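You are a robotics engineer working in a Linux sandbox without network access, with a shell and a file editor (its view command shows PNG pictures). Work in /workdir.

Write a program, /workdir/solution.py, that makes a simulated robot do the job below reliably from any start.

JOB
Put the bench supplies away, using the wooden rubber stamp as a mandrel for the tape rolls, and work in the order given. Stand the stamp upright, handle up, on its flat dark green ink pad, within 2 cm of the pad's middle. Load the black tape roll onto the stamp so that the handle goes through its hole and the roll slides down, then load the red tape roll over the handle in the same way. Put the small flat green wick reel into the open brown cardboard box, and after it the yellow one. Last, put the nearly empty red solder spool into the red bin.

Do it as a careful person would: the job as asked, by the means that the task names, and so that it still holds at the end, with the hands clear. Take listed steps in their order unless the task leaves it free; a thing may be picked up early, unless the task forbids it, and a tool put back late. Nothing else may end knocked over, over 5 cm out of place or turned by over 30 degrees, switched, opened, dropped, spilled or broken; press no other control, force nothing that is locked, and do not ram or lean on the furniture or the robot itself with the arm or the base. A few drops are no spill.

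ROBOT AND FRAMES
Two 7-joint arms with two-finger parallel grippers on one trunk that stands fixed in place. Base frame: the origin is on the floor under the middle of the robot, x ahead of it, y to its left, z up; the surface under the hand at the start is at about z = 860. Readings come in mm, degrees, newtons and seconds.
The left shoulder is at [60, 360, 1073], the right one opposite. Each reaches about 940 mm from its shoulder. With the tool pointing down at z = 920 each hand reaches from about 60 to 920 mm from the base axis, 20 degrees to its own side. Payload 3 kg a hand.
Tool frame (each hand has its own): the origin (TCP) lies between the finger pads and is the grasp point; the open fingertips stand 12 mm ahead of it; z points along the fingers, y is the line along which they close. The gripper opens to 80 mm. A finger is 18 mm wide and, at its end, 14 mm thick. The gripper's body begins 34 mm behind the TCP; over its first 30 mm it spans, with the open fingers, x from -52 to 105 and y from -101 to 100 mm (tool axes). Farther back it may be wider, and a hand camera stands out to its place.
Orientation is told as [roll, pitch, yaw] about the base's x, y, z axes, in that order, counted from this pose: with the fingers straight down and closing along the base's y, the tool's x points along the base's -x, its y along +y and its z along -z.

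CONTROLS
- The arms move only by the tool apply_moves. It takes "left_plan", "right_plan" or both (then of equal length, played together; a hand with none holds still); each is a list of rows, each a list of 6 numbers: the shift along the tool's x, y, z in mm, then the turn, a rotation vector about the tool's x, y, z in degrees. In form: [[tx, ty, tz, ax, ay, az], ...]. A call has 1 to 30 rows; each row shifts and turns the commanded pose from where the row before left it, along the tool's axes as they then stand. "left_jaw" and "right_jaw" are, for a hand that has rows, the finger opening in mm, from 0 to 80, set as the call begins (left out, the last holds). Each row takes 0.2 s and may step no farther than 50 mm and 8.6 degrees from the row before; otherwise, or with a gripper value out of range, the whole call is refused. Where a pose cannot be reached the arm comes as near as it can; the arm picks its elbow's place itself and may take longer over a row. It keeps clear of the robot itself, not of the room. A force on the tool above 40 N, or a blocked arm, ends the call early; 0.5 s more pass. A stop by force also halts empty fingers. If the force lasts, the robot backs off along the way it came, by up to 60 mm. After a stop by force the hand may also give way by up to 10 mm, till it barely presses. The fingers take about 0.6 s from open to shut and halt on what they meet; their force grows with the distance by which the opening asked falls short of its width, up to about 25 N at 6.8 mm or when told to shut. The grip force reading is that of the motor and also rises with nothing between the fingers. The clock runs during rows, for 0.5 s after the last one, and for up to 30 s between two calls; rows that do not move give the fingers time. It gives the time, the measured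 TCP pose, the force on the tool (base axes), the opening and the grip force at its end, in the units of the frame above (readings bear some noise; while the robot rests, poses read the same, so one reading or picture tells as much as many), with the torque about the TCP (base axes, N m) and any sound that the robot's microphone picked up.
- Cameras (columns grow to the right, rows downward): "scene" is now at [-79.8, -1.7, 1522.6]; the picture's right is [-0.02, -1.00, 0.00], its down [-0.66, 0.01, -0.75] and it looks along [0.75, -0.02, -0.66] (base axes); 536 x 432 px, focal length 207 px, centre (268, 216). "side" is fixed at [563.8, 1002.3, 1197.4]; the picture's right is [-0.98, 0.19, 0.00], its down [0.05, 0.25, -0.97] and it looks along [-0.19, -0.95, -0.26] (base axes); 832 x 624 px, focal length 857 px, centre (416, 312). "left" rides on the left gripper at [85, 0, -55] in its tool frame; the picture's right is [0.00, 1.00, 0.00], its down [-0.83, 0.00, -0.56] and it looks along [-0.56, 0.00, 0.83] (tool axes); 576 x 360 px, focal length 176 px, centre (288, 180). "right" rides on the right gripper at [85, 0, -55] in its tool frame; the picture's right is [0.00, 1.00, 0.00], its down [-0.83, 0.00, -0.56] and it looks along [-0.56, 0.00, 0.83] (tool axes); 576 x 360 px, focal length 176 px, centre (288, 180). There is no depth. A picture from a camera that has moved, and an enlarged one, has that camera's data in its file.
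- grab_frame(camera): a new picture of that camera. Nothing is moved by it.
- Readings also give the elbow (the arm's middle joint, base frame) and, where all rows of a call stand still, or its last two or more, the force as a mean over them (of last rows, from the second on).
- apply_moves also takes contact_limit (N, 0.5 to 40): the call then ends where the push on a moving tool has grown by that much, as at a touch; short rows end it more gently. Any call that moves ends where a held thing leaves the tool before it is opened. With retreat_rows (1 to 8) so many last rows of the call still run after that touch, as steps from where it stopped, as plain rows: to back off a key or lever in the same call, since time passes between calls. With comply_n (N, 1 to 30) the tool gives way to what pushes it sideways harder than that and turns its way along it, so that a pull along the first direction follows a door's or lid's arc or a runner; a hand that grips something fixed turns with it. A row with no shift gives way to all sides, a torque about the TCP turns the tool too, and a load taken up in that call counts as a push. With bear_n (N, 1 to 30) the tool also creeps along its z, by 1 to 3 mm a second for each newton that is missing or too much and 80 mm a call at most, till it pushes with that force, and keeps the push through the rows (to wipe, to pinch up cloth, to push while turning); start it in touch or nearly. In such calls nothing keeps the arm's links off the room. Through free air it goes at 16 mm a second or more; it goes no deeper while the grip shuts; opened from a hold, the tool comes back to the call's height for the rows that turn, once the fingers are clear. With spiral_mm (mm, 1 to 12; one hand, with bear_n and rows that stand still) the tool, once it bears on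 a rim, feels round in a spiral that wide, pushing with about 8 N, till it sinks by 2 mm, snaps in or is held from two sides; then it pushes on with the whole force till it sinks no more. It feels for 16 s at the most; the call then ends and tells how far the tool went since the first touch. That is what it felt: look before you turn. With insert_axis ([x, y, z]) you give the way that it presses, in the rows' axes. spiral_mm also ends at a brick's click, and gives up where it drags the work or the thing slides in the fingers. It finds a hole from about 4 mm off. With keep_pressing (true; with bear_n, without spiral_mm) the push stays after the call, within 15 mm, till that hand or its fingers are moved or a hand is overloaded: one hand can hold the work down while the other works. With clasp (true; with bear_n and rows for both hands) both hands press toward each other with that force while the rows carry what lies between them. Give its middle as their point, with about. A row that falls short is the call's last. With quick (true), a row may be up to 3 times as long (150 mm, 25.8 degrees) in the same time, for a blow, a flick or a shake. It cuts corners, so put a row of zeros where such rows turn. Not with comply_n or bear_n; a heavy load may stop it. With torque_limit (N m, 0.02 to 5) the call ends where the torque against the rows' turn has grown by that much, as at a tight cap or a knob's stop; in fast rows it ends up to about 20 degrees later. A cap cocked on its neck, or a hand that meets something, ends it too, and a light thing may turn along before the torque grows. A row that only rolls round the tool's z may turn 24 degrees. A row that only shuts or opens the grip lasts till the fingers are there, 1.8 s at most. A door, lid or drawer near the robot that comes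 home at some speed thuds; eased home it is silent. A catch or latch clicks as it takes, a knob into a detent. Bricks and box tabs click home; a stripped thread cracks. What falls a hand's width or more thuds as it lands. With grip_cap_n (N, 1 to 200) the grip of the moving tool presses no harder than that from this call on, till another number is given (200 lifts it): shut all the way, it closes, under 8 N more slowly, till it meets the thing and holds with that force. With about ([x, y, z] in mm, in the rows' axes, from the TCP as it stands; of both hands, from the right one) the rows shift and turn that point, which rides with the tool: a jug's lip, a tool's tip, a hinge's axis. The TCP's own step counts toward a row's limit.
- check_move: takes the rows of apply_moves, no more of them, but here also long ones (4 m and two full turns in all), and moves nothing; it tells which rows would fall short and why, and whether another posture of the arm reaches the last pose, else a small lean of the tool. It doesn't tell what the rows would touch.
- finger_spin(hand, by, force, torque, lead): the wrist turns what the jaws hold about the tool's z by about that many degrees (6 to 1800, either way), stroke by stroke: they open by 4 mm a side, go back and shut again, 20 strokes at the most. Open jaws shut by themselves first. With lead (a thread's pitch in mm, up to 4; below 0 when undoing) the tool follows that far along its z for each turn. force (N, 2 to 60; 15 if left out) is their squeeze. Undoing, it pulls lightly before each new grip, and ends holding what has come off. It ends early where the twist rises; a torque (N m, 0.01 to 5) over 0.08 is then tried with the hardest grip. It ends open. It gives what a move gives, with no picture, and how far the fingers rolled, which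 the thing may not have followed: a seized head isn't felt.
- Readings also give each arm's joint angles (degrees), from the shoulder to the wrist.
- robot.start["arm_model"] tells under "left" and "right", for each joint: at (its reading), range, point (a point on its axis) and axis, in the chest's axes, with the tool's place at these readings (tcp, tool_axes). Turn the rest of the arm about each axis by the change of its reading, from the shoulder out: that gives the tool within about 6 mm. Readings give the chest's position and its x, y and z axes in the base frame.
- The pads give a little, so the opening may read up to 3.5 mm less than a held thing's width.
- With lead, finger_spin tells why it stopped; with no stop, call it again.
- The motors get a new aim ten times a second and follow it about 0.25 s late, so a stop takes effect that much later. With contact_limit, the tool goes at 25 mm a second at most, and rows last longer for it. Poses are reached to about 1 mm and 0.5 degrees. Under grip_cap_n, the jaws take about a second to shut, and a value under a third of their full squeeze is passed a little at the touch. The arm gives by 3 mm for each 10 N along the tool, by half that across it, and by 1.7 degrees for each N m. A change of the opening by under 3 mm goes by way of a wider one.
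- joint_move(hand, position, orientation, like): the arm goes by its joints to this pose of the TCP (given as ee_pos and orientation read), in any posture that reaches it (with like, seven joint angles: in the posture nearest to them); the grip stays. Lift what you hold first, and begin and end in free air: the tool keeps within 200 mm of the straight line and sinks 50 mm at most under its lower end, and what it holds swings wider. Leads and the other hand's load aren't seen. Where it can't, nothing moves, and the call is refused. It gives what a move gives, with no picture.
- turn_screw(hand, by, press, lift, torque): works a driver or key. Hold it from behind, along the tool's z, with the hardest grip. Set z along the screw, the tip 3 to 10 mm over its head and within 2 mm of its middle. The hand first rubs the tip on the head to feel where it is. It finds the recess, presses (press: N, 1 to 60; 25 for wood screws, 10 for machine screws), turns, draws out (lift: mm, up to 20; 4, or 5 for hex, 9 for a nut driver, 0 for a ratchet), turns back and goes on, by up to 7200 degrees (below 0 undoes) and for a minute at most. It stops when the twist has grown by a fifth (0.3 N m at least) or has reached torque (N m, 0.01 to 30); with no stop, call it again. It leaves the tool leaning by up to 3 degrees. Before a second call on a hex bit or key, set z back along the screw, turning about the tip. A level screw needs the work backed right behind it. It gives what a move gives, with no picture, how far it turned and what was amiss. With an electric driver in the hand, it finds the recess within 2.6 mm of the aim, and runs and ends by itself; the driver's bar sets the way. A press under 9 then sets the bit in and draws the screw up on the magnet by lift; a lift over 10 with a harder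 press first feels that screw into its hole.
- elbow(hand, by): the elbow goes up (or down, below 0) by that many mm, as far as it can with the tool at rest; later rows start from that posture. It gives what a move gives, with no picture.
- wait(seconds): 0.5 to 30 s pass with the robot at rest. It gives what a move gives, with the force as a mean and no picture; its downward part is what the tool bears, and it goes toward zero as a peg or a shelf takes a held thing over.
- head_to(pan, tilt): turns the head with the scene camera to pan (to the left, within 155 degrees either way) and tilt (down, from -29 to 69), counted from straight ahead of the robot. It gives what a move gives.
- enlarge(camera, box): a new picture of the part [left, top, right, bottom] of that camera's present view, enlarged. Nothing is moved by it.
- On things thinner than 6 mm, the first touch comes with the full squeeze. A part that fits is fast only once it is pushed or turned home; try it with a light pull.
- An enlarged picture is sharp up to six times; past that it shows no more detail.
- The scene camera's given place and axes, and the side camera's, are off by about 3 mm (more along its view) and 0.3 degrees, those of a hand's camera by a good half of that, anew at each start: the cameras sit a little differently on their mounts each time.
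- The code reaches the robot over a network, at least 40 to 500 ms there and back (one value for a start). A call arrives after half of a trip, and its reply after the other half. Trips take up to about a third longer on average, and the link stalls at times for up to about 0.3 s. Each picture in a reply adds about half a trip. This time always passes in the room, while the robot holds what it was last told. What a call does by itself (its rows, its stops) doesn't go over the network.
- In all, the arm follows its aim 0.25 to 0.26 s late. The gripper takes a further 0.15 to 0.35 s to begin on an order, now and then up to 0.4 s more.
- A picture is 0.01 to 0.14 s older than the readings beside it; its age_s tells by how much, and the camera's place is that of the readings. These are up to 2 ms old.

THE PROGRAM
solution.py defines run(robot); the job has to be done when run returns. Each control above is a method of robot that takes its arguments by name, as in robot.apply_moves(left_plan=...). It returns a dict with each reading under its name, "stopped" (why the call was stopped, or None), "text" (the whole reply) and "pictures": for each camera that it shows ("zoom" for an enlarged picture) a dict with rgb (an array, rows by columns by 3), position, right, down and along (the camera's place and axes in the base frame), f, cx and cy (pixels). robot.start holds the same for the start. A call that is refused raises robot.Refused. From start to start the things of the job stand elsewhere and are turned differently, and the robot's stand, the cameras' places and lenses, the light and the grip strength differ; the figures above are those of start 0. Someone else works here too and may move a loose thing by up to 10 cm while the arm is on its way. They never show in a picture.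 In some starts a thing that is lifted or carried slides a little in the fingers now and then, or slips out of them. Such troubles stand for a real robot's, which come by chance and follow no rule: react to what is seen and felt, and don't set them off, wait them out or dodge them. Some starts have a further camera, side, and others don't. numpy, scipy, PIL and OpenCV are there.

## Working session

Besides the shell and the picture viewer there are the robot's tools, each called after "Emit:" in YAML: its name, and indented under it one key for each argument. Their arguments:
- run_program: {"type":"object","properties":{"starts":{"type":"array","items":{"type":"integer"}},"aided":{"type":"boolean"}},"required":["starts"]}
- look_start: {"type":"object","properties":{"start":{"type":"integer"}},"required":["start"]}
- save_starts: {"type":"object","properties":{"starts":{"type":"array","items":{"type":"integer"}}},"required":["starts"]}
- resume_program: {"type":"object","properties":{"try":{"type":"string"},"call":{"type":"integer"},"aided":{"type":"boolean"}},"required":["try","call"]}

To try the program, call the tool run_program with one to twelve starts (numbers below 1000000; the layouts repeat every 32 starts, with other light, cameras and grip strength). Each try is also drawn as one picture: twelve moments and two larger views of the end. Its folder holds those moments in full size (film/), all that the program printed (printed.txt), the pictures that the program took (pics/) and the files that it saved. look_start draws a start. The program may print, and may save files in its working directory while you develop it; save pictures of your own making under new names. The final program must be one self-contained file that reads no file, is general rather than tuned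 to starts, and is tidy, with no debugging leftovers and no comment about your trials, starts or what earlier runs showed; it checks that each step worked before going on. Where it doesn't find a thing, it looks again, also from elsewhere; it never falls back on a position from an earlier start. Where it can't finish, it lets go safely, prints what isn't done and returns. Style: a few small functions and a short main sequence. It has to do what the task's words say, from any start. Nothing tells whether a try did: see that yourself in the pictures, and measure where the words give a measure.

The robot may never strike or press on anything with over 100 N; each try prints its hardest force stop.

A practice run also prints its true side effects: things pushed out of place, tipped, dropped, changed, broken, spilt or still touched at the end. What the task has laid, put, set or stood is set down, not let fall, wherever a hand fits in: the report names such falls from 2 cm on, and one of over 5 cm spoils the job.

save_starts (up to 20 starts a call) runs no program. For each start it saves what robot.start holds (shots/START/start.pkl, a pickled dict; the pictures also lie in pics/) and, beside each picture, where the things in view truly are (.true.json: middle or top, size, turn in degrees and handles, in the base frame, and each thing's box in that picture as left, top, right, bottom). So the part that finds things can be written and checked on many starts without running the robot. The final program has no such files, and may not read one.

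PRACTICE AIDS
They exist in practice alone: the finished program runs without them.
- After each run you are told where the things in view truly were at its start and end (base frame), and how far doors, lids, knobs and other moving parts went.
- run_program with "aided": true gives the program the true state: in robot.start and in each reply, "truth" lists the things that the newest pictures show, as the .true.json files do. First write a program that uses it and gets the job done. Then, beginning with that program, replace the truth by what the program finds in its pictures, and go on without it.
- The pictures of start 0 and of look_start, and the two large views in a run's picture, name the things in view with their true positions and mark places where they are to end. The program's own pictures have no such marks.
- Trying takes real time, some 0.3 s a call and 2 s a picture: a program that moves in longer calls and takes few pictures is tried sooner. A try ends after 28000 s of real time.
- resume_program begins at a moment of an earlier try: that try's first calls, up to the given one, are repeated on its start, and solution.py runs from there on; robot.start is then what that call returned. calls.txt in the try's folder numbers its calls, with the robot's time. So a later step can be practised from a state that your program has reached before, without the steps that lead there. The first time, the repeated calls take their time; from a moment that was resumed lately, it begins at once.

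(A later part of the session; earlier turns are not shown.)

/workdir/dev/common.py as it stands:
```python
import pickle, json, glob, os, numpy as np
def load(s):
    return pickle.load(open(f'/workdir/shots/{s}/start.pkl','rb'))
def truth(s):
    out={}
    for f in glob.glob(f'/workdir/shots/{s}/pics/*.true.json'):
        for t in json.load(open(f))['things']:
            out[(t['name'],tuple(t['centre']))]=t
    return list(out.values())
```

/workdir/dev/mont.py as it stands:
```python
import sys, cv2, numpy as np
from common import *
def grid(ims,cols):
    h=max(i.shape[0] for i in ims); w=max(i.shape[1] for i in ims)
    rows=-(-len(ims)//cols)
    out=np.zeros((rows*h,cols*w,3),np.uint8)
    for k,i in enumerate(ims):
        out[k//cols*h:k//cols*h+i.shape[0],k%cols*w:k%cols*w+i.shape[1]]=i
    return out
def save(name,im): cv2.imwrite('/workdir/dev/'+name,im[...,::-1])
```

View /workdir/dev/m1.png

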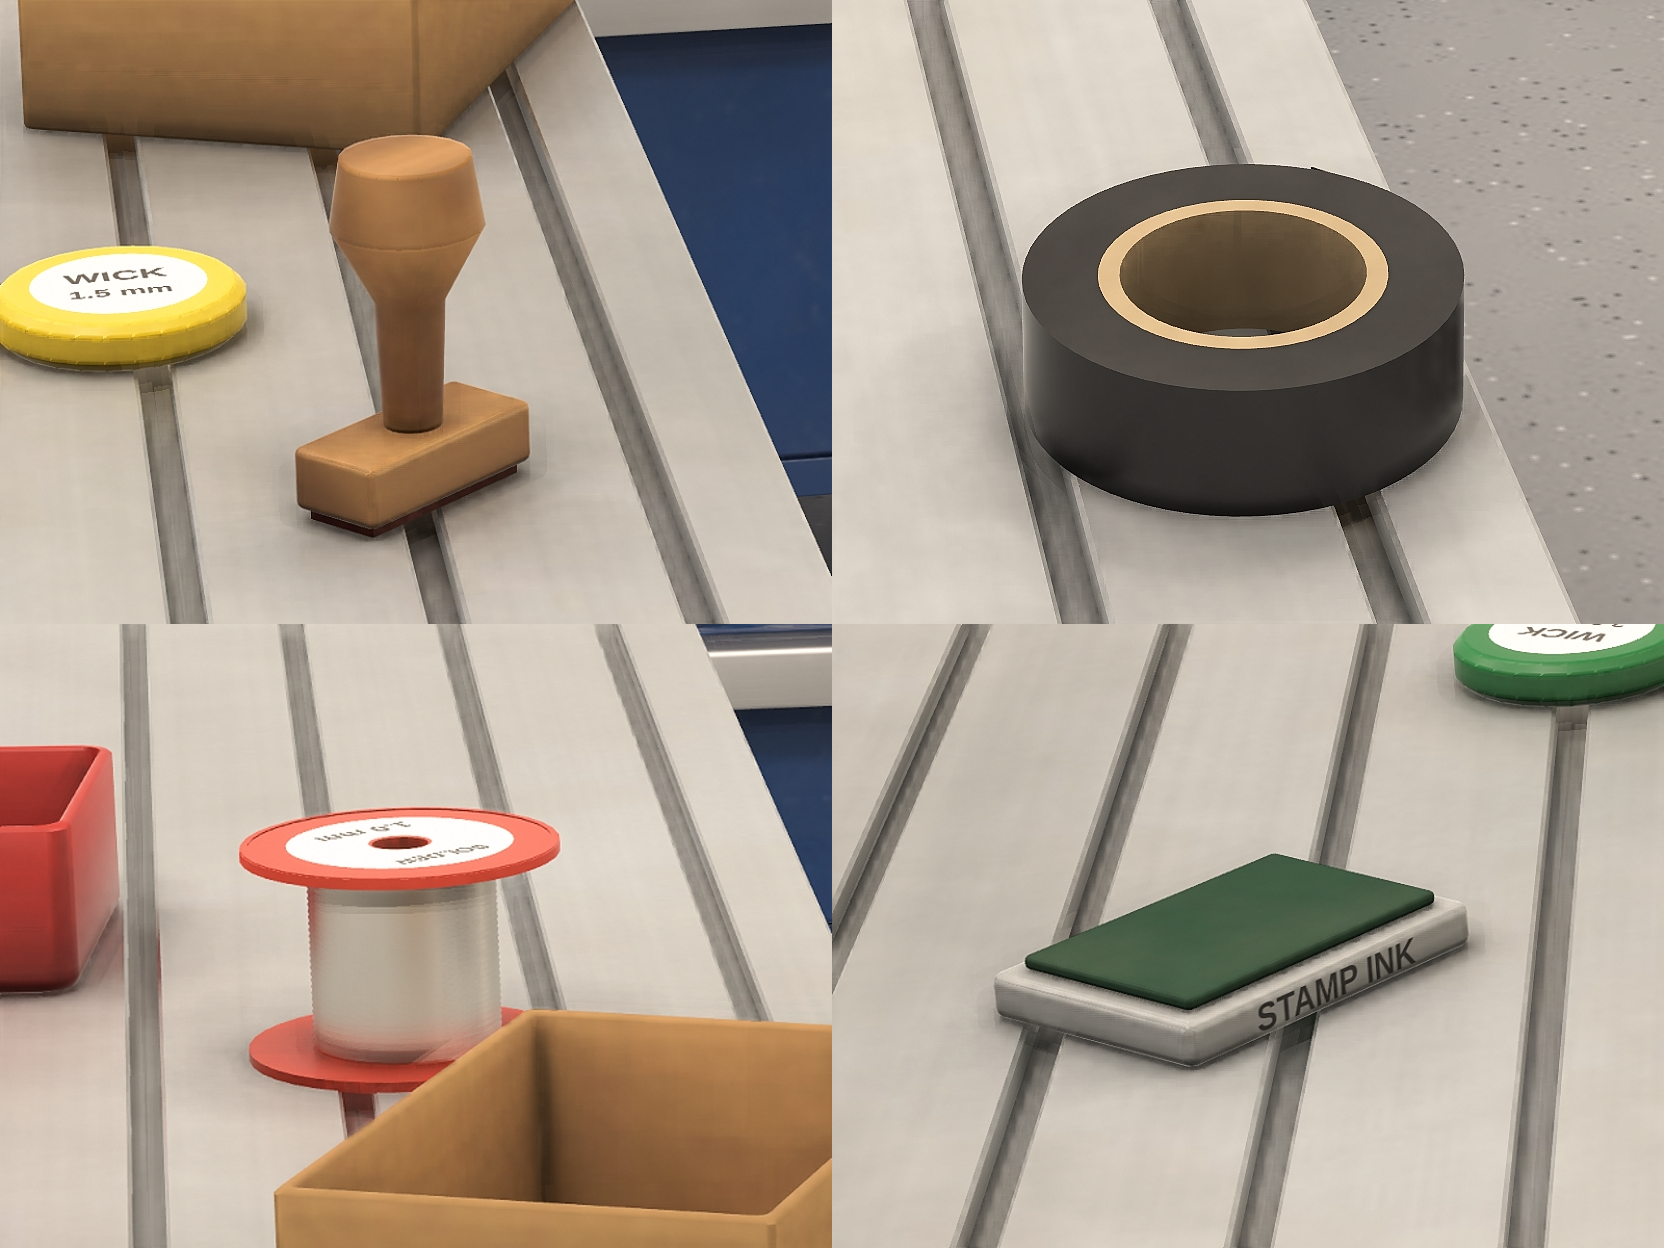

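View /workdir/dev/m2.png

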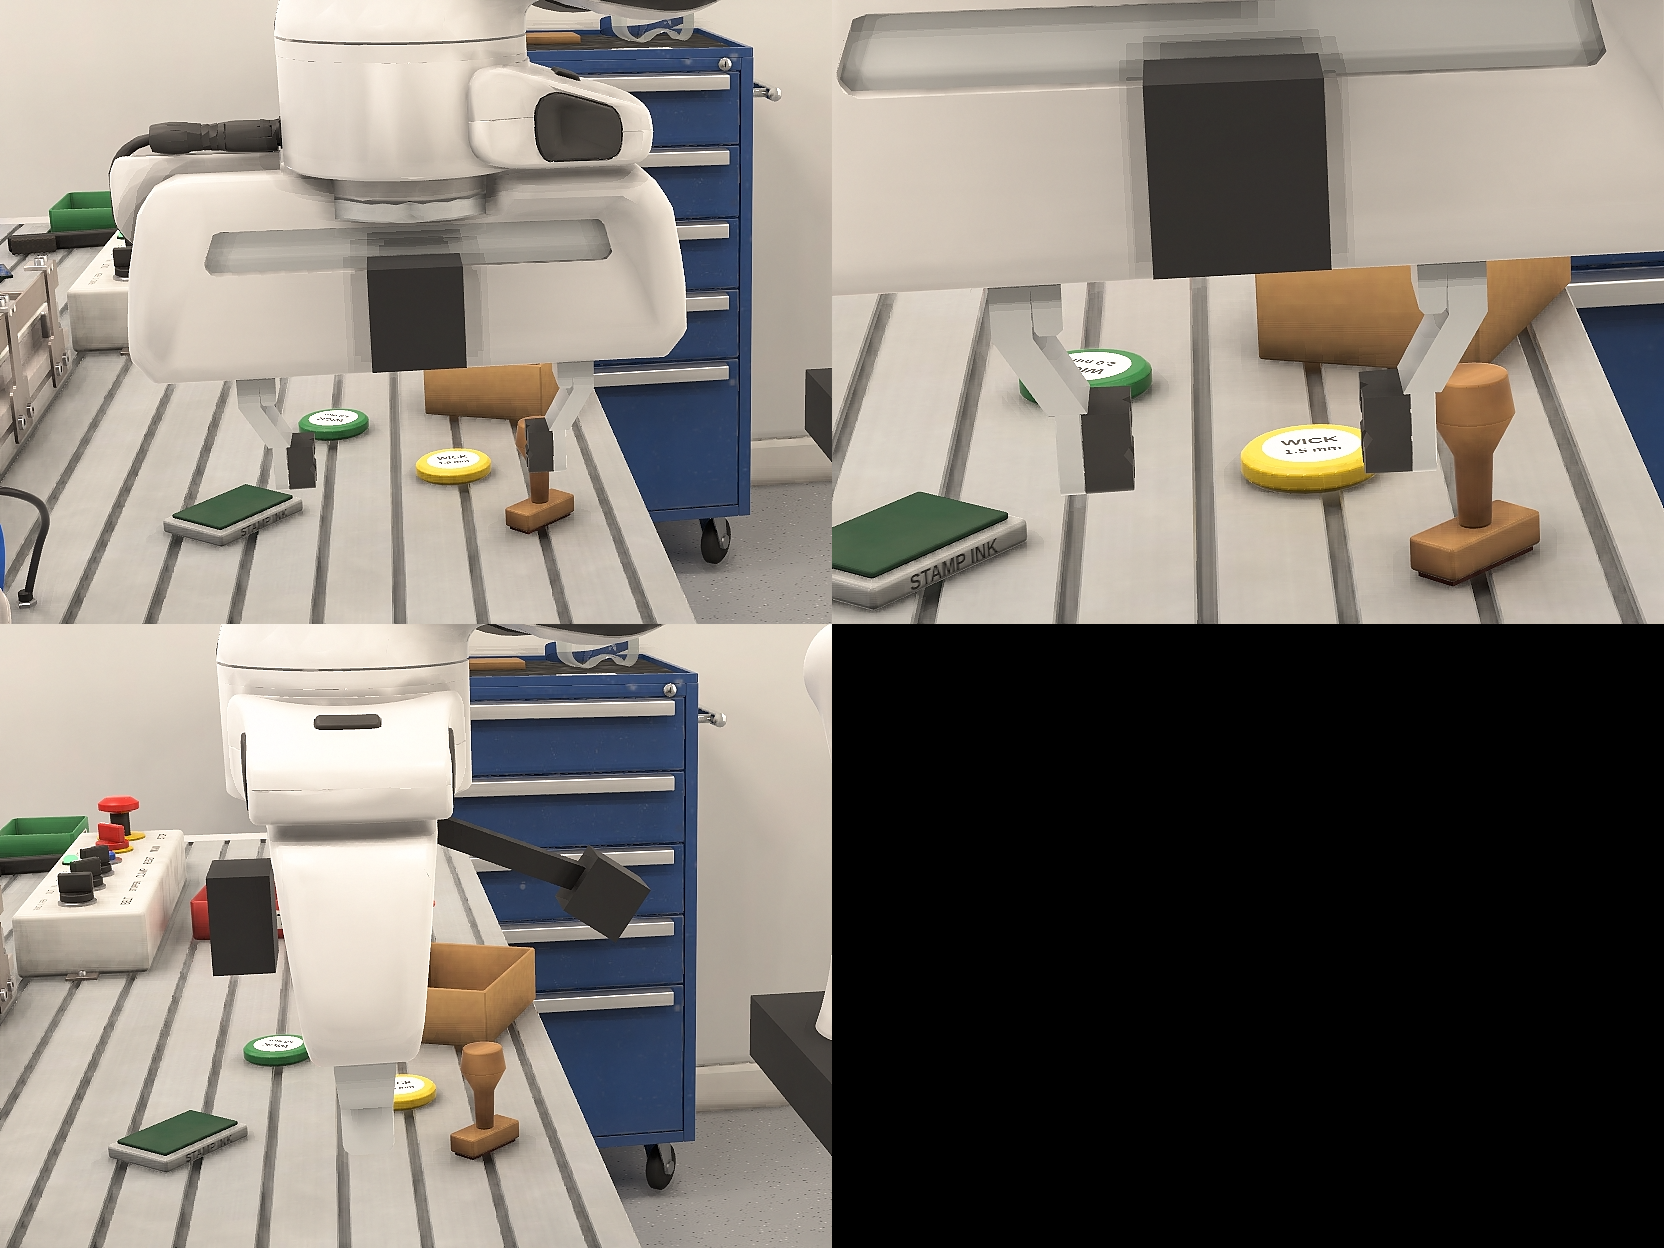

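```bash
cd /workdir/dev; cat >> common.py <<'E'
import cv2
def pic(path):
    j=json.load(open(path+'.json'))
    p={k:(np.array(v) if isinstance(v,list) else v) for k,v in j.items()}
    p['rgb']=cv2.imread(path+'.png')[...,::-1].copy(); return p
def ray(p,u,v): return p['along']+p['right']*(u-p['cx'])/p['f']+p['down']*(v-p['cy'])/p['f']
def hit(p,u,v,axis,val):
    d=ray(p,u,v); return p['position']+d*(val-p['position'][axis])/d[axis]
def proj(p,P):
    d=np.asarray(P,float)-p['position']; z=d@p['along']
    return np.stack([p['cx']+p['f']*(d@p['right'])/z,p['cy']+p['f']*(d@p['down'])/z],-1)
def ortho(p,x0,x1,y0,y1,z=860,s=1.):
    X,Y=np.meshgrid(np.arange(x1,x0,-s),np.arange(y1,y0,-s),indexing='ij')
    uv=proj(p,np.stack([X,Y,np.full_like(X,z)],-1)).astype(np.float32)
    return cv2.remap(p['rgb'],uv[...,0]-.5,uv[...,1]-.5,cv2.INTER_LINEAR)
E
python3 -c "
from mont import *
np.set_printoptions(precision=1,suppress=True)
d='/workdir/runs/003_start0/pics/'
p=pic(d+'014_zoom'); T=np.array([559.7,420,1000])
for n,u,v,y in [('bb bl',213,975,435),('bb br',275,972,435),('bb tl',210,877,435),('cam low',616,938,432),('cam out',650,890,432),('cam in',557,893,432),('cam top',590,847,432),('body bl',308,1060,515),('body br',420,1058,515),('body tl',272,835,515),('body tr',437,830,515),('tip l',344,1155,474),('tip r',394,1152,474),('base l',335,1066,486),('base r',395,1064,486)]:
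    print(n,hit(p,u,v-624,1,y)-T)
p=pic(d+'011_zoom'); T=np.array([560.6,419.4,999.8])
for n,u,v in [('tip out',1062,494),('pad back',1085,492),('pad face',1135,490),('pad top',1130,398),('knee',1058,415),('flare',992,337),('top',988,288),('in top',1060,286),('in knee',1062,330),('r out',1436,470),('r face',1366,472),('r flare',1487,310),('r top',1484,263)]:
    print(n,hit(p,u-832,v,1,428.4)-T)
p=pic(d+'001_zoom'); T=np.array([493,160,860])
for n,u,v in [('top l',338,158),('top r',473,156),('max l',330,228),('max r',485,225),('neck l',376,300),('neck r',445,298),('neckb l',384,423),('neckb r',443,421)]:
    print(n,hit(p,u,v,1,160)-T)
c=np.array([hit(p,u,v,2,873) for u,v in [(296,449),(373,474),(529,404),(455,381)]]); print(c-T,np.linalg.norm(c-np.roll(c,1,0),axis=1))
c=np.array([hit(p,u,v,2,860) for u,v in [(311,518),(373,537),(517,472)]]); print(c-T,np.linalg.norm(c-np.roll(c,1,0),axis=1))
p=pic(d+'004_zoom'); T=np.array([664,125,860])
c=np.array([hit(p,u-832,v-624,2,870.5) for u,v in [(1023,960),(1192,1002),(1436,892),(1273,852)]]); print(c-T,np.linalg.norm(c-np.roll(c,1,0),axis=1))
for s in range(22):
    t=truth(s); b=[x for x in t if x['name']=='belt switch']
    o=np.array(b[0]['centre'][:2]) if b else None
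    print(s,o,' '.join(x['name'].split()[-1]+str((np.array(x['centre'][:2])-o).astype(int))+(str(int(x['yaw'])) if x['name'] in('shipping box','reject bin') else '') for x in sorted(t,key=lambda t:t['name']) if 'size' in x and x['centre'][2]<900))
ims=[]
for s in (0,4,8):
    p=load(s)['pictures']; ims.append(np.hstack([ortho(p['left'],350,1000,0,800),ortho(p['right'],350,1000,-850,0)]))
save('m1.png',np.vstack(ims))
"
```

```text
bb bl [54.  15.  43.1]
bb br [32.2 15.  43.1]
bb tl [52.5 15.  79.2]
cam low [-94.3  12.   48.8]
cam out [-107.4   12.    66.9]
cam in [-72.   12.   67.3]
cam top [-84.6  12.   84.3]
body bl [19.8 95.  35.3]
body br [-15.5  95.   33.6]
body tl [ 26.5  95.  108.2]
body tr [-23.6  95.  108. ]
tip l [ 10.7  54.  -14.3]
tip r [ -6.7  54.  -14.6]
base l [11.9 66.  22.9]
base r [-8.2 66.  22.3]
tip out [ 38.1   9.  -12.6]
pad back [ 33.6   9.  -12.5]
pad face [ 23.9   9.  -12.7]
pad top [23.8  9.   6.6]
knee [37.8  9.   4. ]
flare [49.4  9.  20.9]
top [49.4  9.  30.9]
in top [35.8  9.  30.5]
in knee [36.   9.  21.5]
r out [-36.1   9.  -12.8]
r face [-22.    9.  -12.2]
r flare [-47.4   9.   20.6]
r top [-47.    9.   30.5]
top l [12.9  0.  58.3]
top r [-9.3  0.  57.2]
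max l [14.6  0.  46.3]
max r [-11.    0.   45.1]
neck l [ 7.4  0.  33.2]
neck r [-4.   0.  32.7]
neckb l [ 6.7  0.  11.3]
neckb r [-3.1  0.  10.9]
[[ 22.3  13.3  13. ]
 [ 10.8  26.7  13. ]
 [-17.6   0.3  13. ]
 [ -6.5 -12.9  13. ]] [38.9 17.7 38.8 17.3]
[[ 20.1  11.6   0. ]
 [ 10.8  21.7   0. ]
 [-15.5  -2.1   0. ]] [38.2 13.8 35.5]
[[ 33.7  16.8  10.5]
 [  4.8  40.9  10.5]
 [-30.8  -1.8  10.5]
 [ -2.2 -27.   10.5]] [56.6 37.6 55.6 38.1]
0 [ 775. -295.] reel[-162  266] reel[-237  365] pad[-111  420] tape[-312  743] tape[-112  635] spool[-253    7] bin[-139  -97]173 stamp[-282  455] box[-285  204]67
1 [ 775. -395.] reel[-177  360] reel[-278  313] pad[-99 473] tape[-194  625] tape[-80 660] spool[-299  138] bin[-214  -69]-160 stamp[-77 366] box[-118  234]-145
2 [ 725. -345.] reel[-81 308] reel[-227  249] pad[-93 404] tape[-105  507] tape[-227  756] spool[-247  143] bin[-200 -161]157 stamp[-220  509] box[-270   36]-9
3 [ 775. -295.] reel[-112  367] reel[-162  256] pad[-119  483] tape[-167  693] tape[-296  536] spool[-241  -40] bin[-216 -167]9 stamp[-86 261] box[-125   45]-2
4 [ 825. -345.] reel[-212  453] reel[-219  342] pad[-133  329] tape[-220  644] tape[-237  753] spool[-284   24] bin[-114   28]105 stamp[-284  369] box[-99 197]-2
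5 [ 825. -345.] reel[-104  340] reel[-220  342] pad[-159  430] tape[-102  620] tape[-217  707] spool[-316   24] bin[-161 -137]-163 stamp[-245  621] box[-234  175]115
6 [ 825. -345.] reel[-168  339] reel[-274  363] pad[-159  448] tape[-314  653] tape[-133  669] spool[-245  198] bin[-256  -68]116 stamp[-101  288] box[-106   85]-177
7 [ 775. -345.] reel[-112  322] reel[-312   66] pad[-230  579] tape[-91 561] tape[-195  722] spool[-317  187] bin[-207 -124]63 stamp[-203  320] box[-130  144]-20
8 [ 825. -295.] reel[-159  278] reel[-203  495] pad[-312  470] tape[-170  716] tape[-300  763] spool[-260  343] bin[-205  -85]34 stamp[-112  381] box[-90 154]18
9 [ 775. -345.] reel[-314  391] reel[-168  366] pad[-221  607] tape[-77 590] tape[-78 451] spool[-283   26] bin[-172  -82]161 stamp[-230  426] box[-100  254]-116
10 [ 825. -295.] reel[-123  437] reel[-224  341] pad[-265  441] tape[-165  702] tape[-192  536] spool[-157  108] bin[-172 -134]-107 stamp[-131  364] box[-147  200]179
11 [ 775. -345.] reel[-81 360] reel[-218  294] pad[-114  466] tape[-135  605] tape[-298  492] spool[-172  -21] bin[-245 -124]89 stamp[-299  372] box[-131  120]-50
12 [ 725. -345.] reel[-222  393] reel[-314  387] pad[-90 420] tape[-291  642] tape[-292  520] spool[-252  187] bin[-235  -60]-173 stamp[-322  220] box[-91 161]-154
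13 [ 775. -395.] reel[-217  317] reel[-308  408] pad[-80 467] tape[-170  556] tape[-81 375] spool[-179   38] bin[-226  -71]-95 stamp[-296  605] box[-260  172]-22
14 [ 725. -345.] reel[-231  216] reel[-196  100] pad[-155  403] tape[-116  564] tape[-224  754] spool[-275    4] bin[-295 -134]-161 stamp[-81 371] box[-135  -34]50
15 [ 825. -345.] reel[-200  429] reel[-249  244] pad[-158  660] tape[-185  757] tape[-259  564] spool[-118    8] bin[-192 -208]-119 stamp[-129  287] box[-241  147]-174
16 [ 825. -345.] reel[-240  367] reel[-202  493] pad[-230  644] tape[-78 651] tape[-116  390] spool[-276   84] bin[-201 -234]-22 stamp[-321  168] box[-75  97]-82
17 [ 825. -395.] reel[-83 259] reel[-252  240] pad[-183  595] tape[-122  815] tape[-278  388] spool[-179  370] bin[-135  -77]139 stamp[-318  630] box[-75  92]104
18 [ 775. -295.] reel[-82 250] reel[-303  283] pad[-89 506] tape[-131  608] tape[-281  372] spool[-229  174] bin[-182  -26]-142 stamp[-264  631] box[-149  397]92
19 [ 775. -345.] reel[-115  235] reel[-316  493] pad[-86 513] tape[-303  644] tape[-143  685] spool[-191   73] bin[-145  -90]109 stamp[-146  388] box[-230  167]-5
20 [ 775. -345.] reel[-208  113] reel[-312  432] pad[-77 276] tape[-92 633] tape[-177  741] spool[-295  -46] bin[-230 -203]-39 stamp[-300  244] box[-91 149]27
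21 [ 775. -395.] reel[-210  126] reel[-317  453] pad[-120  420] tape[-127  754] tape[-287  665] spool[-304   51] bin[-164 -134]47 stamp[-240  351] box[-88 162]-95
```

View /workdir/dev/m1.png

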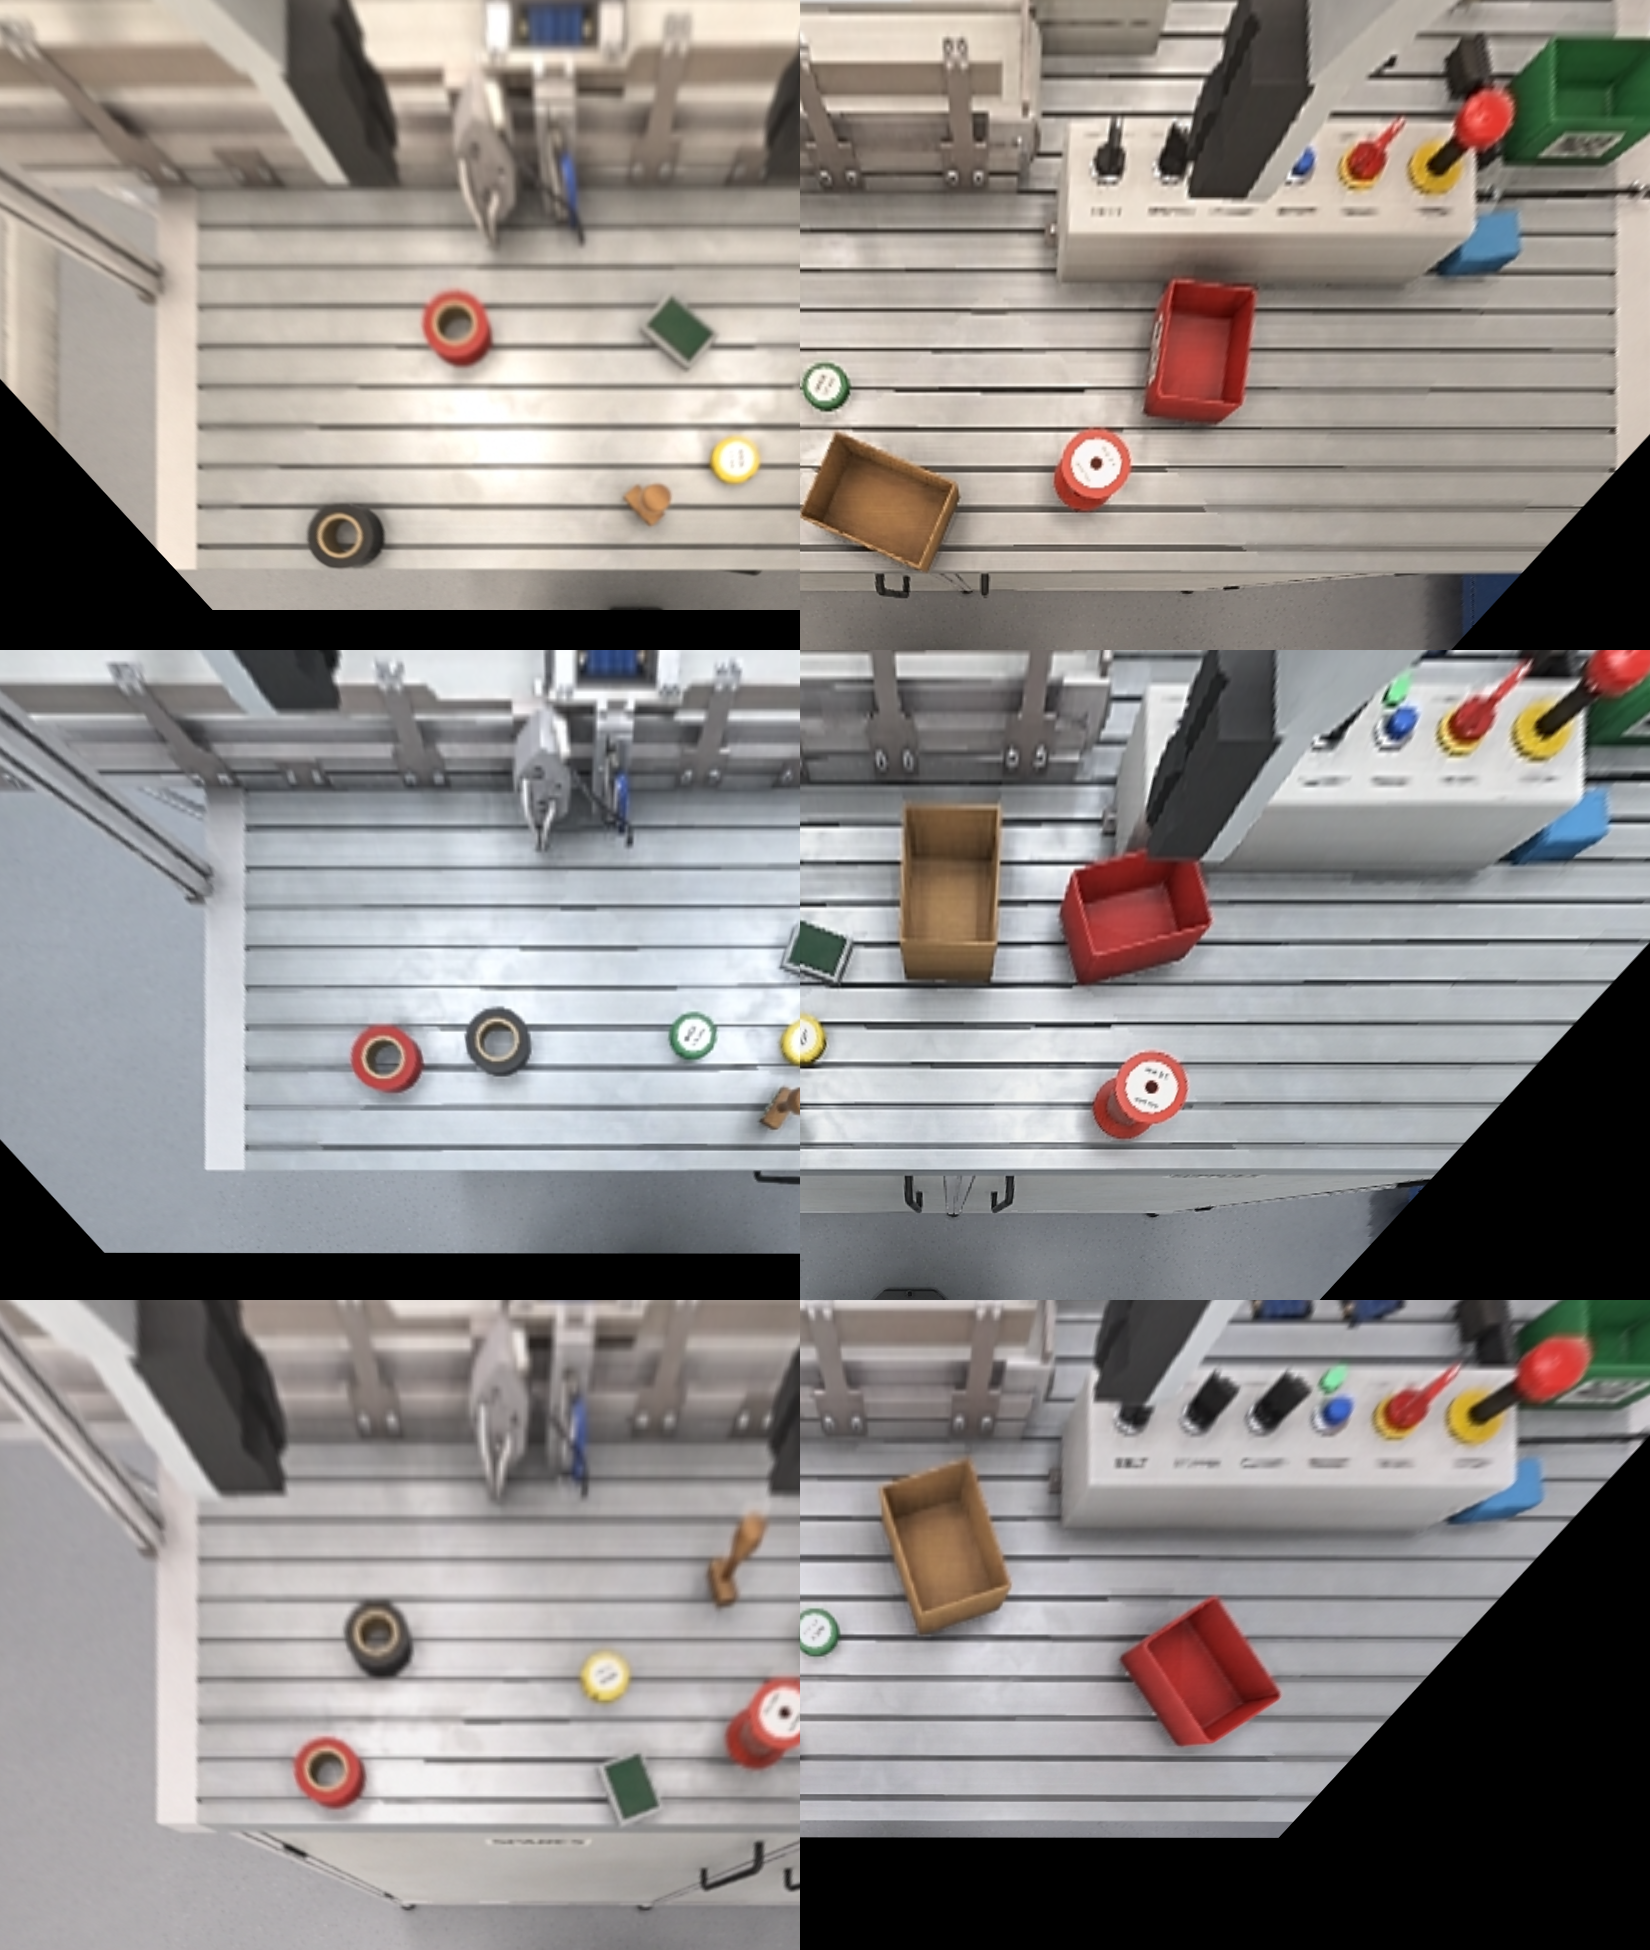

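```bash
cd /workdir; cat > solution.py <<'E'
import numpy as np, time, pickle
from scipy.spatial.transform import Rotation as Rot
BENCH=860.
R0=np.diag([-1.,1,-1])
def rot(yaw,pitch=0): return Rot.from_euler('ZY',[yaw,pitch],degrees=True).as_matrix()@R0
LOG=[]
class Arm:
    def __init__(s,robot,name):
        s.robot,s.name=robot,name; s.read(robot.start); s.sync()
    def read(s,r):
        n=s.name; s.r=r
        s.pos=np.array(r[n+'_ee_pos']); s.R=Rot.from_euler('xyz',r[n+'_orientation'],degrees=True).as_matrix()@R0
        s.gap=r[n+'_finger_gap']
    def sync(s):
        s.aim,s.aimR=s.pos.copy(),s.R.copy()
        y=s.r[s.name+'_orientation'][2]; o=getattr(s,'yaw',y); s.yaw=o+(y-o+180)%360-180
    def rows(s,p,yaw,step):
        n=int(max(1,np.ceil(np.linalg.norm(p-s.aim)/step),np.ceil(abs(yaw-s.yaw)/7.5)))
        a,R=s.aim,s.aimR; out=[]
        for k in range(1,n+1):
            b=s.aim+(p-s.aim)*k/n; Q=rot(s.yaw+(yaw-s.yaw)*k/n)
            out.append([*(R.T@(b-a)),*Rot.from_matrix(R.T@Q).as_rotvec(degrees=True)]); a,R=b,Q
        return np.array(out).tolist()
    def go(s,p=None,yaw=None,z=None,step=40,jaw=None,still=0,**k):
        p=np.array(s.aim if p is None else p,float)
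        if z is not None: p=np.array([p[0],p[1],z])
        yaw=s.yaw if yaw is None else yaw
        rows=s.rows(p,yaw,step)+[[0.]*6]*still
        if jaw is not None: k[s.name+'_jaw']=jaw
        for i in range(0,len(rows),30):
            r=s.robot.apply_moves(**{s.name+'_plan':rows[i:i+30]},**k); s.read(r)
            if r['stopped']: break
        print(f"{r['clock']:6.1f} {s.name} go",p.round(1),round(yaw),'err',(s.pos-p).round(1),r[s.name+'_orientation'],'gap',s.gap,'F',r[s.name+'_wrist_force'],r[s.name+'_gripper_force'],r['stopped'] or '',[ (k,v) for k,v in r.items() if 'sound' in k or 'hear' in k or 'micro' in k] or '')
        if r['stopped']: print(r['text'][:300]); s.sync()
        else: s.aim,s.aimR,s.yaw=p,rot(yaw),yaw
        return r['stopped']
NAMES={'stamp':'rubber stamp','pad':'ink pad','black':'insulating tape','red':'insulating tape','green':'desoldering wick reel','yellow':'desoldering wick reel','box':'shipping box','bin':'reject bin','spool':'nearly empty solder spool'}
def proj(p,P):
    d=np.asarray(P,float)-p['position']; z=d@p['along']
    return np.stack([p['cx']+p['f']*(d@p['right'])/z,p['cy']+p['f']*(d@p['down'])/z],-1)
W={}
def update(truth):
    for n,full in NAMES.items():
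        c=[t for t in truth if t['name']==full]
        if not c: continue
        if n in('black','red','green','yellow'):
            o={'black':'red','red':'black','green':'yellow','yellow':'green'}[n]
            d=lambda t,m: np.linalg.norm(np.array(t['centre'])-W[m]['centre'])
            if len(c)==2: c=[c[0]] if d(c[0],n)+d(c[1],o)<d(c[1],n)+d(c[0],o) else [c[1]]
            elif d(c[0],n)>d(c[0],o): continue
        t=c[0]
        if n in W and n not in HELD and np.linalg.norm(np.array(t['centre'])-W[n]['centre'])>2.5: print('   MOVED',n,W[n]['centre'],W[n]['yaw'],'->',t['centre'],t['yaw'],t['tilt'])
        W[n]=t
HELD=[]
def look(arm,tag,P=None,half=60):
    if P is None: r=arm.robot.grab_frame(camera=arm.name); p=r['pictures'][arm.name]
    else:
        c=dict(position=arm.pos+arm.R@[85,0,-55],right=arm.R[:,1],down=arm.R@[-.827,0,-.562],along=arm.R@[-.562,0,.827],f=176,cx=288,cy=180)
        u,v=proj(c,P); h=176*half/((P-c['position'])@c['along'])
        r=arm.robot.enlarge(camera=arm.name,box=[int(max(0,u-h)),int(max(0,v-h)),int(min(576,u+h)),int(min(360,v+h))]); p=r['pictures']['zoom']
    for n in HELD: W[n]=dict(W[n],centre=list(arm.pos))
    update(r['truth'])
    for n in HELD: print('   held',n,(arm.R.T@(np.array(W[n]['centre'])-arm.pos)).round(1),'tilt',W[n]['tilt'],'yaw',W[n]['yaw']-round(arm.yaw))
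    LOG.append(dict(tag=tag,pic=p,world={k:dict(v) for k,v in W.items()},hand=arm.name,pos=arm.pos,R=arm.R,gap=arm.gap,held=list(HELD)))
def boxpts(x0,x1,y0,y1,z):
    return [(x,y,z) for x in np.linspace(x0,x1,int((x1-x0)/8)+2) for y in np.linspace(y0,y1,int((y1-y0)/8)+2)]
def hand_pts(g):
    p=boxpts(-20,20,-101,101,-34)+boxpts(-52,-30,-15,15,-42)+boxpts(72,107,-13,13,-46)
    for z,t in((12,14),(-4,14),(-10,18.5),(-16,23),(-21,26.5)):
        for s in(1,-1): p+=[(x,s*(g/2+t),z) for x in(-10,0,10)]
    return np.array(p)
def clearance(P,skip):
    best=99
    obs=[(t['centre'][:2],t['yaw'],t['size'],t['foot_top_z'][1],n) for n,t in W.items() if n not in skip]
    for c,s,top in(((0,-145),(110,360),912),((0,-135),(30,320),937),((0,-285),(44,44),950),((100,600),(120,1060),930),((40,572),(120,130),955)):
        obs.append((B+c,0,s,top,'fix'))
    for c,yaw,size,top,n in obs:
        q=(P[:,:2]-c)@Rot.from_euler('z',yaw,degrees=True).as_matrix()[:2,:2]
        if n in('black','red','green','yellow','spool'): d=np.hypot(*q.T)-size[0]/2
        else:
            e=np.abs(q)-np.array(size[:2])/2; d=np.hypot(*np.maximum(e,0).T)+np.minimum(e.max(1),0)
            if n in('box','bin'): d=np.abs(d+1.5)-1.5
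        h=P[:,2]-top
        best=min(best,(np.hypot(np.maximum(d,0),np.maximum(h,0))+np.minimum(np.maximum(d,h),0)).min())
    return best
def choose_yaw(arm,p,g,skip):
    side=1 if arm.name=='left' else -1
    az=np.degrees(np.arctan2(p[1]-side*360,p[0]-60))
    ys=az+side*np.arange(-190,101,5.); H=hand_pts(g)
    c=np.array([clearance(p+H@rot(y).T,skip) for y in ys])
    k=np.argmax(np.minimum(c,15)-.02*np.abs(ys)); print('   yaw',ys[k].round(),'clear',c[k].round(1)); return ys[k]
GRIP={'stamp':(29,11,50),'black':(17,62,80),'red':(17,62,80),'green':(13.5,46,66),'yellow':(13.5,46,66),'spool':(42,60,80)}
def pick(arm,n):
    dz,w,op=GRIP[n]
    for attempt in range(4):
        c=np.array(W[n]['centre']); p=np.array([c[0],c[1],W[n]['foot_top_z'][0]+dz]); top=W[n]['foot_top_z'][1]
        yaw=choose_yaw(arm,p,op,[n])
        if arm.aim[2]<990: arm.go(z=990)
        arm.go(p,yaw,z=1000,jaw=op); look(arm,'hoverfull '+n); look(arm,'hover '+n,c,60)
        if np.linalg.norm(c-W[n]['centre'])>3: continue
        arm.go(p,z=top+25); look(arm,'near '+n,c,50)
        if np.linalg.norm(c-W[n]['centre'])>3: continue
        if arm.go(p,step=5,contact_limit=6): continue
        arm.go(jaw=0,still=1); look(arm,'gripped '+n,c,50)
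        if abs(arm.gap-w)>5: arm.go(jaw=op); continue
        HELD.append(n)
        arm.go(z=p[2]+30,step=10); look(arm,'lifted '+n,c+[0,0,30],50)
        return True
def place(arm,n,dest,height):
    dz,w,op=GRIP[n]
    for attempt in range(4):
        c=np.array(W[dest]['centre']); p=np.array([c[0],c[1],BENCH+height+dz])
        yaw=choose_yaw(arm,p,w+6,[n]+(['stamp','black','pad'] if dest=='stamp' else []))
        if arm.go(z=945+dz,step=20): return
        if arm.go(p-rot(yaw)[:,0]*50,yaw,z=945+dz,step=30): return
        look(arm,'destfull '+n);look(arm,'dest '+n,c,75 if dest in('box','bin') else 55)
        if np.linalg.norm(c-W[dest]['centre'])>3: continue
        if arm.go(p,z=945+dz,step=15): return
        look(arm,'inhand '+n,arm.pos+[0,0,-10],50)
        if np.linalg.norm(c-W[dest]['centre'])>3: continue
        off=np.array(W[n]['centre'])-arm.pos; p[:2]-=off[:2]*(np.linalg.norm(off[:2])>1.5)
        arm.go(p,z=945+dz)
        if not arm.go(z=p[2]+4,step=4,contact_limit=3): arm.go(z=p[2]-4,step=1,contact_limit=2)
        look(arm,'down '+n,arm.pos+[0,0,-10],60)
        arm.go(jaw=w+6 if dest in('box','bin') else op,still=2); HELD.clear()
        arm.go(z=990,step=20); look(arm,'after '+n,c,70); print('   RESULT',n,W[n],W[dest]['centre'])
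        return True
def run(robot):
    global B
    st=robot.start; T=st['truth']
    B=np.array([t['centre'][:2] for t in T if t['name']=='belt switch'][0])
    def colour(t,r,z):
        best=None
        for cam in('left','right'):
            p=st['pictures'][cam]; uv=proj(p,[[t['centre'][0]+r*np.cos(a),t['centre'][1]+r*np.sin(a),z] for a in np.arange(12)*.52]).astype(int)
            if (uv>0).all() and (uv<[575,300]).all():
                d=abs(t['centre'][1]-p['position'][1])
                if best is None or d<best[0]: best=d,p['rgb'][uv[:,1],uv[:,0]].mean(0)
        return best[1]
    U=list({(t['name'],tuple(t['centre'])):t for t in T}.values())
    W['black'],W['red']=sorted([t for t in U if t['name']==NAMES['red']],key=lambda t:colour(t,26,879)[0])
    W['green'],W['yellow']=sorted([t for t in U if t['name']==NAMES['green']],key=lambda t:colour(t,20,868)[0])
    update(U)
    L,Rr=Arm(robot,'left'),Arm(robot,'right')
    park=lambda a:(a.go(z=max(a.aim[2],1020)),a.go([470,430 if a is L else -430,1170],0,step=45,jaw=80),look(a,'park'))
    try:
        park(Rr); park(L); cur=L
        for n,dest,h in(('stamp','pad',10.5),('black','stamp',23.5),('red','stamp',42.5),('green','box',3),('yellow','box',12),('spool','bin',2.5)):
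            far=lambda a:max(np.hypot(W[m]['centre'][0]-60,W[m]['centre'][1]-(360 if a is L else -360)) for m in(n,dest))
            arm=min((L,Rr),key=far); print('STEP',n,arm.name,round(far(arm)))
            if arm is not cur: park(cur); cur=arm
            for k in range(3):
                if pick(arm,n) and place(arm,n,dest,h): break
                robot.wait(seconds=1); arm.go(z=1020); look(arm,'lost '+n); HELD.clear(); print('   LOST',W[n])
                if W[n]['tilt']>20: return
        park(cur)
    finally:
        pickle.dump(LOG,open('log.pkl','wb'))
E
```

```text
(no output)
```

Emit:
run_program:
  starts: [0]
  aided: true

```text
start 0: the program ran to its end; ended at 193 s after 171 calls; force stops 0; side effects: none; picture: runs/004_start0/film.png
truly, at the start (base frame, mm): rubber stamp middle [493.0, 160.0, 890.0], turned 42.0 degrees; ink pad middle [664.0, 125.0, 865.0], turned -131.0 degrees; insulating tape middle [463.0, 448.0, 869.0], turned -30.0 degrees; insulating tape middle [663.0, 340.0, 869.0], turned 86.0 degrees; desoldering wick reel middle [613.0, -29.0, 864.0], turned -27.0 degrees; shipping box middle [490.0, -91.0, 880.0], turned 67.0 degrees; desoldering wick reel middle [538.0, 70.0, 864.0], turned -177.0 degrees; nearly empty solder spool middle [522.0, -288.0, 881.0], turned 32.0 degrees; reject bin middle [636.0, -392.0, 877.0], turned 173.0 degrees; hold-down bar middle [808.0, 241.0, 944.0], slid to -0.1 (shut 0.0, open 14.0); solar panel middle [872.0, 243.0, 918.0], turned -90.0 degrees; soldering pallet middle [872.0, 243.0, 914.0], turned -90.0 degrees; belt switch middle [775.0, -295.0, 924.0], turned to 50.0 degrees (shut 0.0, open 100.0); stopper switch middle [775.0, -350.0, 924.0],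 turned to 0.0 degrees (shut 0.0, open 90.0); clamp switch middle [775.0, -405.0, 924.0], turned to 0.0 degrees (shut 0.0, open 90.0)
truly, at the end (base frame, mm): rubber stamp middle [666.0, 121.0, 900.0], turned 38.0 degrees; ink pad middle [664.0, 125.0, 865.0], turned -131.0 degrees; insulating tape middle [665.0, 122.0, 893.0], turned -43.0 degrees; insulating tape middle [667.0, 121.0, 912.0], turned 82.0 degrees; desoldering wick reel middle [489.0, -91.0, 868.0], turned -25.0 degrees; shipping box middle [490.0, -91.0, 880.0], turned 67.0 degrees; desoldering wick reel middle [487.0, -92.0, 877.0], turned -175.0 degrees; nearly empty solder spool middle [636.0, -390.0, 885.0], turned 25.0 degrees; reject bin middle [637.0, -389.0, 877.0], turned 173.0 degrees; clamp switch middle [775.0, -405.0, 924.0], turned to 0.0 degrees (shut 0.0, open 90.0); reset button middle [775.0, -460.0, 917.0], slid to -0.0 (shut 0.0, open 4.0); stopper switch middle [775.0, -350.0, 924.0], turned to 0.0 degrees (shut 0.0, open 90.0); main switch middle [775.0, -515.0, 923.0], turned to 90.0 degrees (shut 0.0, open 90.0); emergency stop button middle [775.0, -580.0, 939.0], slid to 0.0 (shut 0.0, open 8.0); belt switch middle [775.0, -295.0, 924.0], turned to 50.0 degrees (shut 0.0, open 100.0); hold-down bar middle [808.0, 241.0, 944.0], slid to -0.1 (shut 0.0, open 14.0)
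truly, parts that move: hold-down bar slides from 0 (shut) to 14 (open) mm: -0.1 at the start, -0.1 to -0.1 on the way, -0.1 at the end; belt switch turns from 0 (shut) to 100 (open) degrees: 50 at the start, 50 to 50 on the way, 50 at the end; stopper switch turns from 0 (shut) to 90 (open) degrees: 0 at the start, 0 to 0 on the way, 0 at the end; clamp switch turns from 0 (shut) to 90 (open) degrees: 0 at the start, 0 to 0 on the way, 0 at the end; main switch turns from 0 (shut) to 90 (open) degrees: 90 at the start, 90 to 90 on the way, 90 at the end; emergency stop button slides from 0 (shut) to 8 (open) mm: 0 at the start, 0 to 0 on the way, 0 at the end; reset button slides from 0 (shut) to 4 (open) mm: -0 at the start, -0 to -0 on the way, -0 at the end; dross drawer slides from 0 (shut) to 42 (open) mm: 0 at the start, 0 to 0 on the way, 0 at the end
] gap 80.2 F [-0.3, 0.3, 0.4] 0.1  
 169.9 right go [ 522. -288.  902.] -1 err [-1.6  0.9  0.8] [0.2, 0.3, -1.2] gap 80.2 F [-0.9, 0.3, 0.1] 0.0  
 172.0 right go [ 522. -288.  902.] -1 err [-1.6  0.9  0.6] [0.1, 0.3, -1.2] gap 58.8 F [-0.2, 0.6, -0.1] 25.1  
 173.5 right go [ 522. -288.  932.] -1 err [-1.9  0.8 -0.1] [0.1, 0.3, -1.2] gap 58.8 F [-0.5, -0.4, -1.0] 25.0  
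   held spool [-1.   0.2 21.9] tilt 0 yaw 34.0
   yaw -8.0 clear 6.8
 175.1 right go [ 522. -288.  987.] -1 err [-1.2  0.9 -0.3] [0.1, 0.3, -1.2] gap 58.8 F [0.3, 0.2, -0.3] 24.8  
 177.3 right go [ 685.5 -399.1  987. ] -8 err [-1.1  1.  -0.6] [0.1, 0.3, -8.1] gap 58.8 F [-0.1, 0.3, -2.0] 25.0  
   held spool [-0.7  0.1 21.4] tilt 0 yaw 34.0
   held spool [-0.7  0.1 21.4] tilt 0 yaw 34.0
 179.2 right go [ 636. -392.  987.] -8 err [-1.1  0.7 -0.2] [0.1, 0.3, -8.1] gap 58.8 F [0.3, -0.7, -1.1] 25.0  
   held spool [-1.2  0.4 21.8] tilt 0 yaw 34.0
 180.3 right go [ 636. -392.  987.] -8 err [-1.4  0.9 -0.3] [0.1, 0.3, -8.1] gap 58.8 F [0.1, 0.1, -1.3] 24.9  
 184.9 right go [ 636.  -392.   908.5] -8 err [-1.7  0.4 -0.1] [0.1, 0.3, -8.1] gap 58.8 F [0.0, 0.1, 0.2] 24.9  
 186.5 right go [ 636.  -392.   900.5] -8 err [-1.3  0.8  6.7] [0.1, 0.3, -8.1] gap 58.8 F [0.1, 1.1, 0.0] 25.0 stopped in row 4 (right hand): the force on the tool changed by as much as was asked; the commanded pose now lies on the row's line, as far along as the tool got 
clock: 186.5
left_ee_pos: [467.5, 431.1, 1166.4]
left_orientation: [0.0, -0.1, 0.4]
left_wrist_force: [0.0, -0.1, -0.9]
left_ft_torque: [-0.02, 0.02, -0.01]
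left_finger_gap: 79.9
left_gripper_force: 0.1
left_joint angles: [1.7, -26.9, -9.7, 131.3, -4.5, 75.2, -5.4]
left_elbow: [-10.1, 377.2, 1391.7]
   held spool [-1.5 -0.6 21.2] tilt 0 yaw 34.0
 187.9 right go [ 634.7 -391.2  907.2] -8 err [-0.1  0.4  0.2] [-0.2, -0.1, -8.1] gap 65.8 F [-1.0, 0.3, -0.8] 0.0  
 189.6 right go [ 634.7 -391.2  990. ] -8 err [-0.1  0.7  0.7] [-0.3, -0.2, -8.1] gap 65.8 F [-0.7, 0.0, 0.0] 0.0  
   MOVED bin [636.0, -392.0, 877.0] 173.0 -> [637.0, -389.0, 877.0] 173.0 0
   RESULT spool {'name': 'nearly empty solder spool', 'centre': [636.0, -390.0, 885.0], 'size': [62.0, 59.0, 42.0], 'yaw': 25.0, 'tilt': 0, 'foot_top_z': [864.0, 906.0]} [637.0, -389.0, 877.0]
 190.7 right go [ 634.7 -391.2 1020. ] -8 err [0.1 1.3 0.4] [-0.3, -0.1, -8.1] gap 65.8 F [0.2, -0.2, 0.2] 0.0  
 192.6 right go [ 470. -430. 1170.] 0 err [ 0.1  1.4 -0.5] [-0.2, -0.2, 0.0] gap 80.0 F [0.4, -0.3, 0.9] 0.0
```

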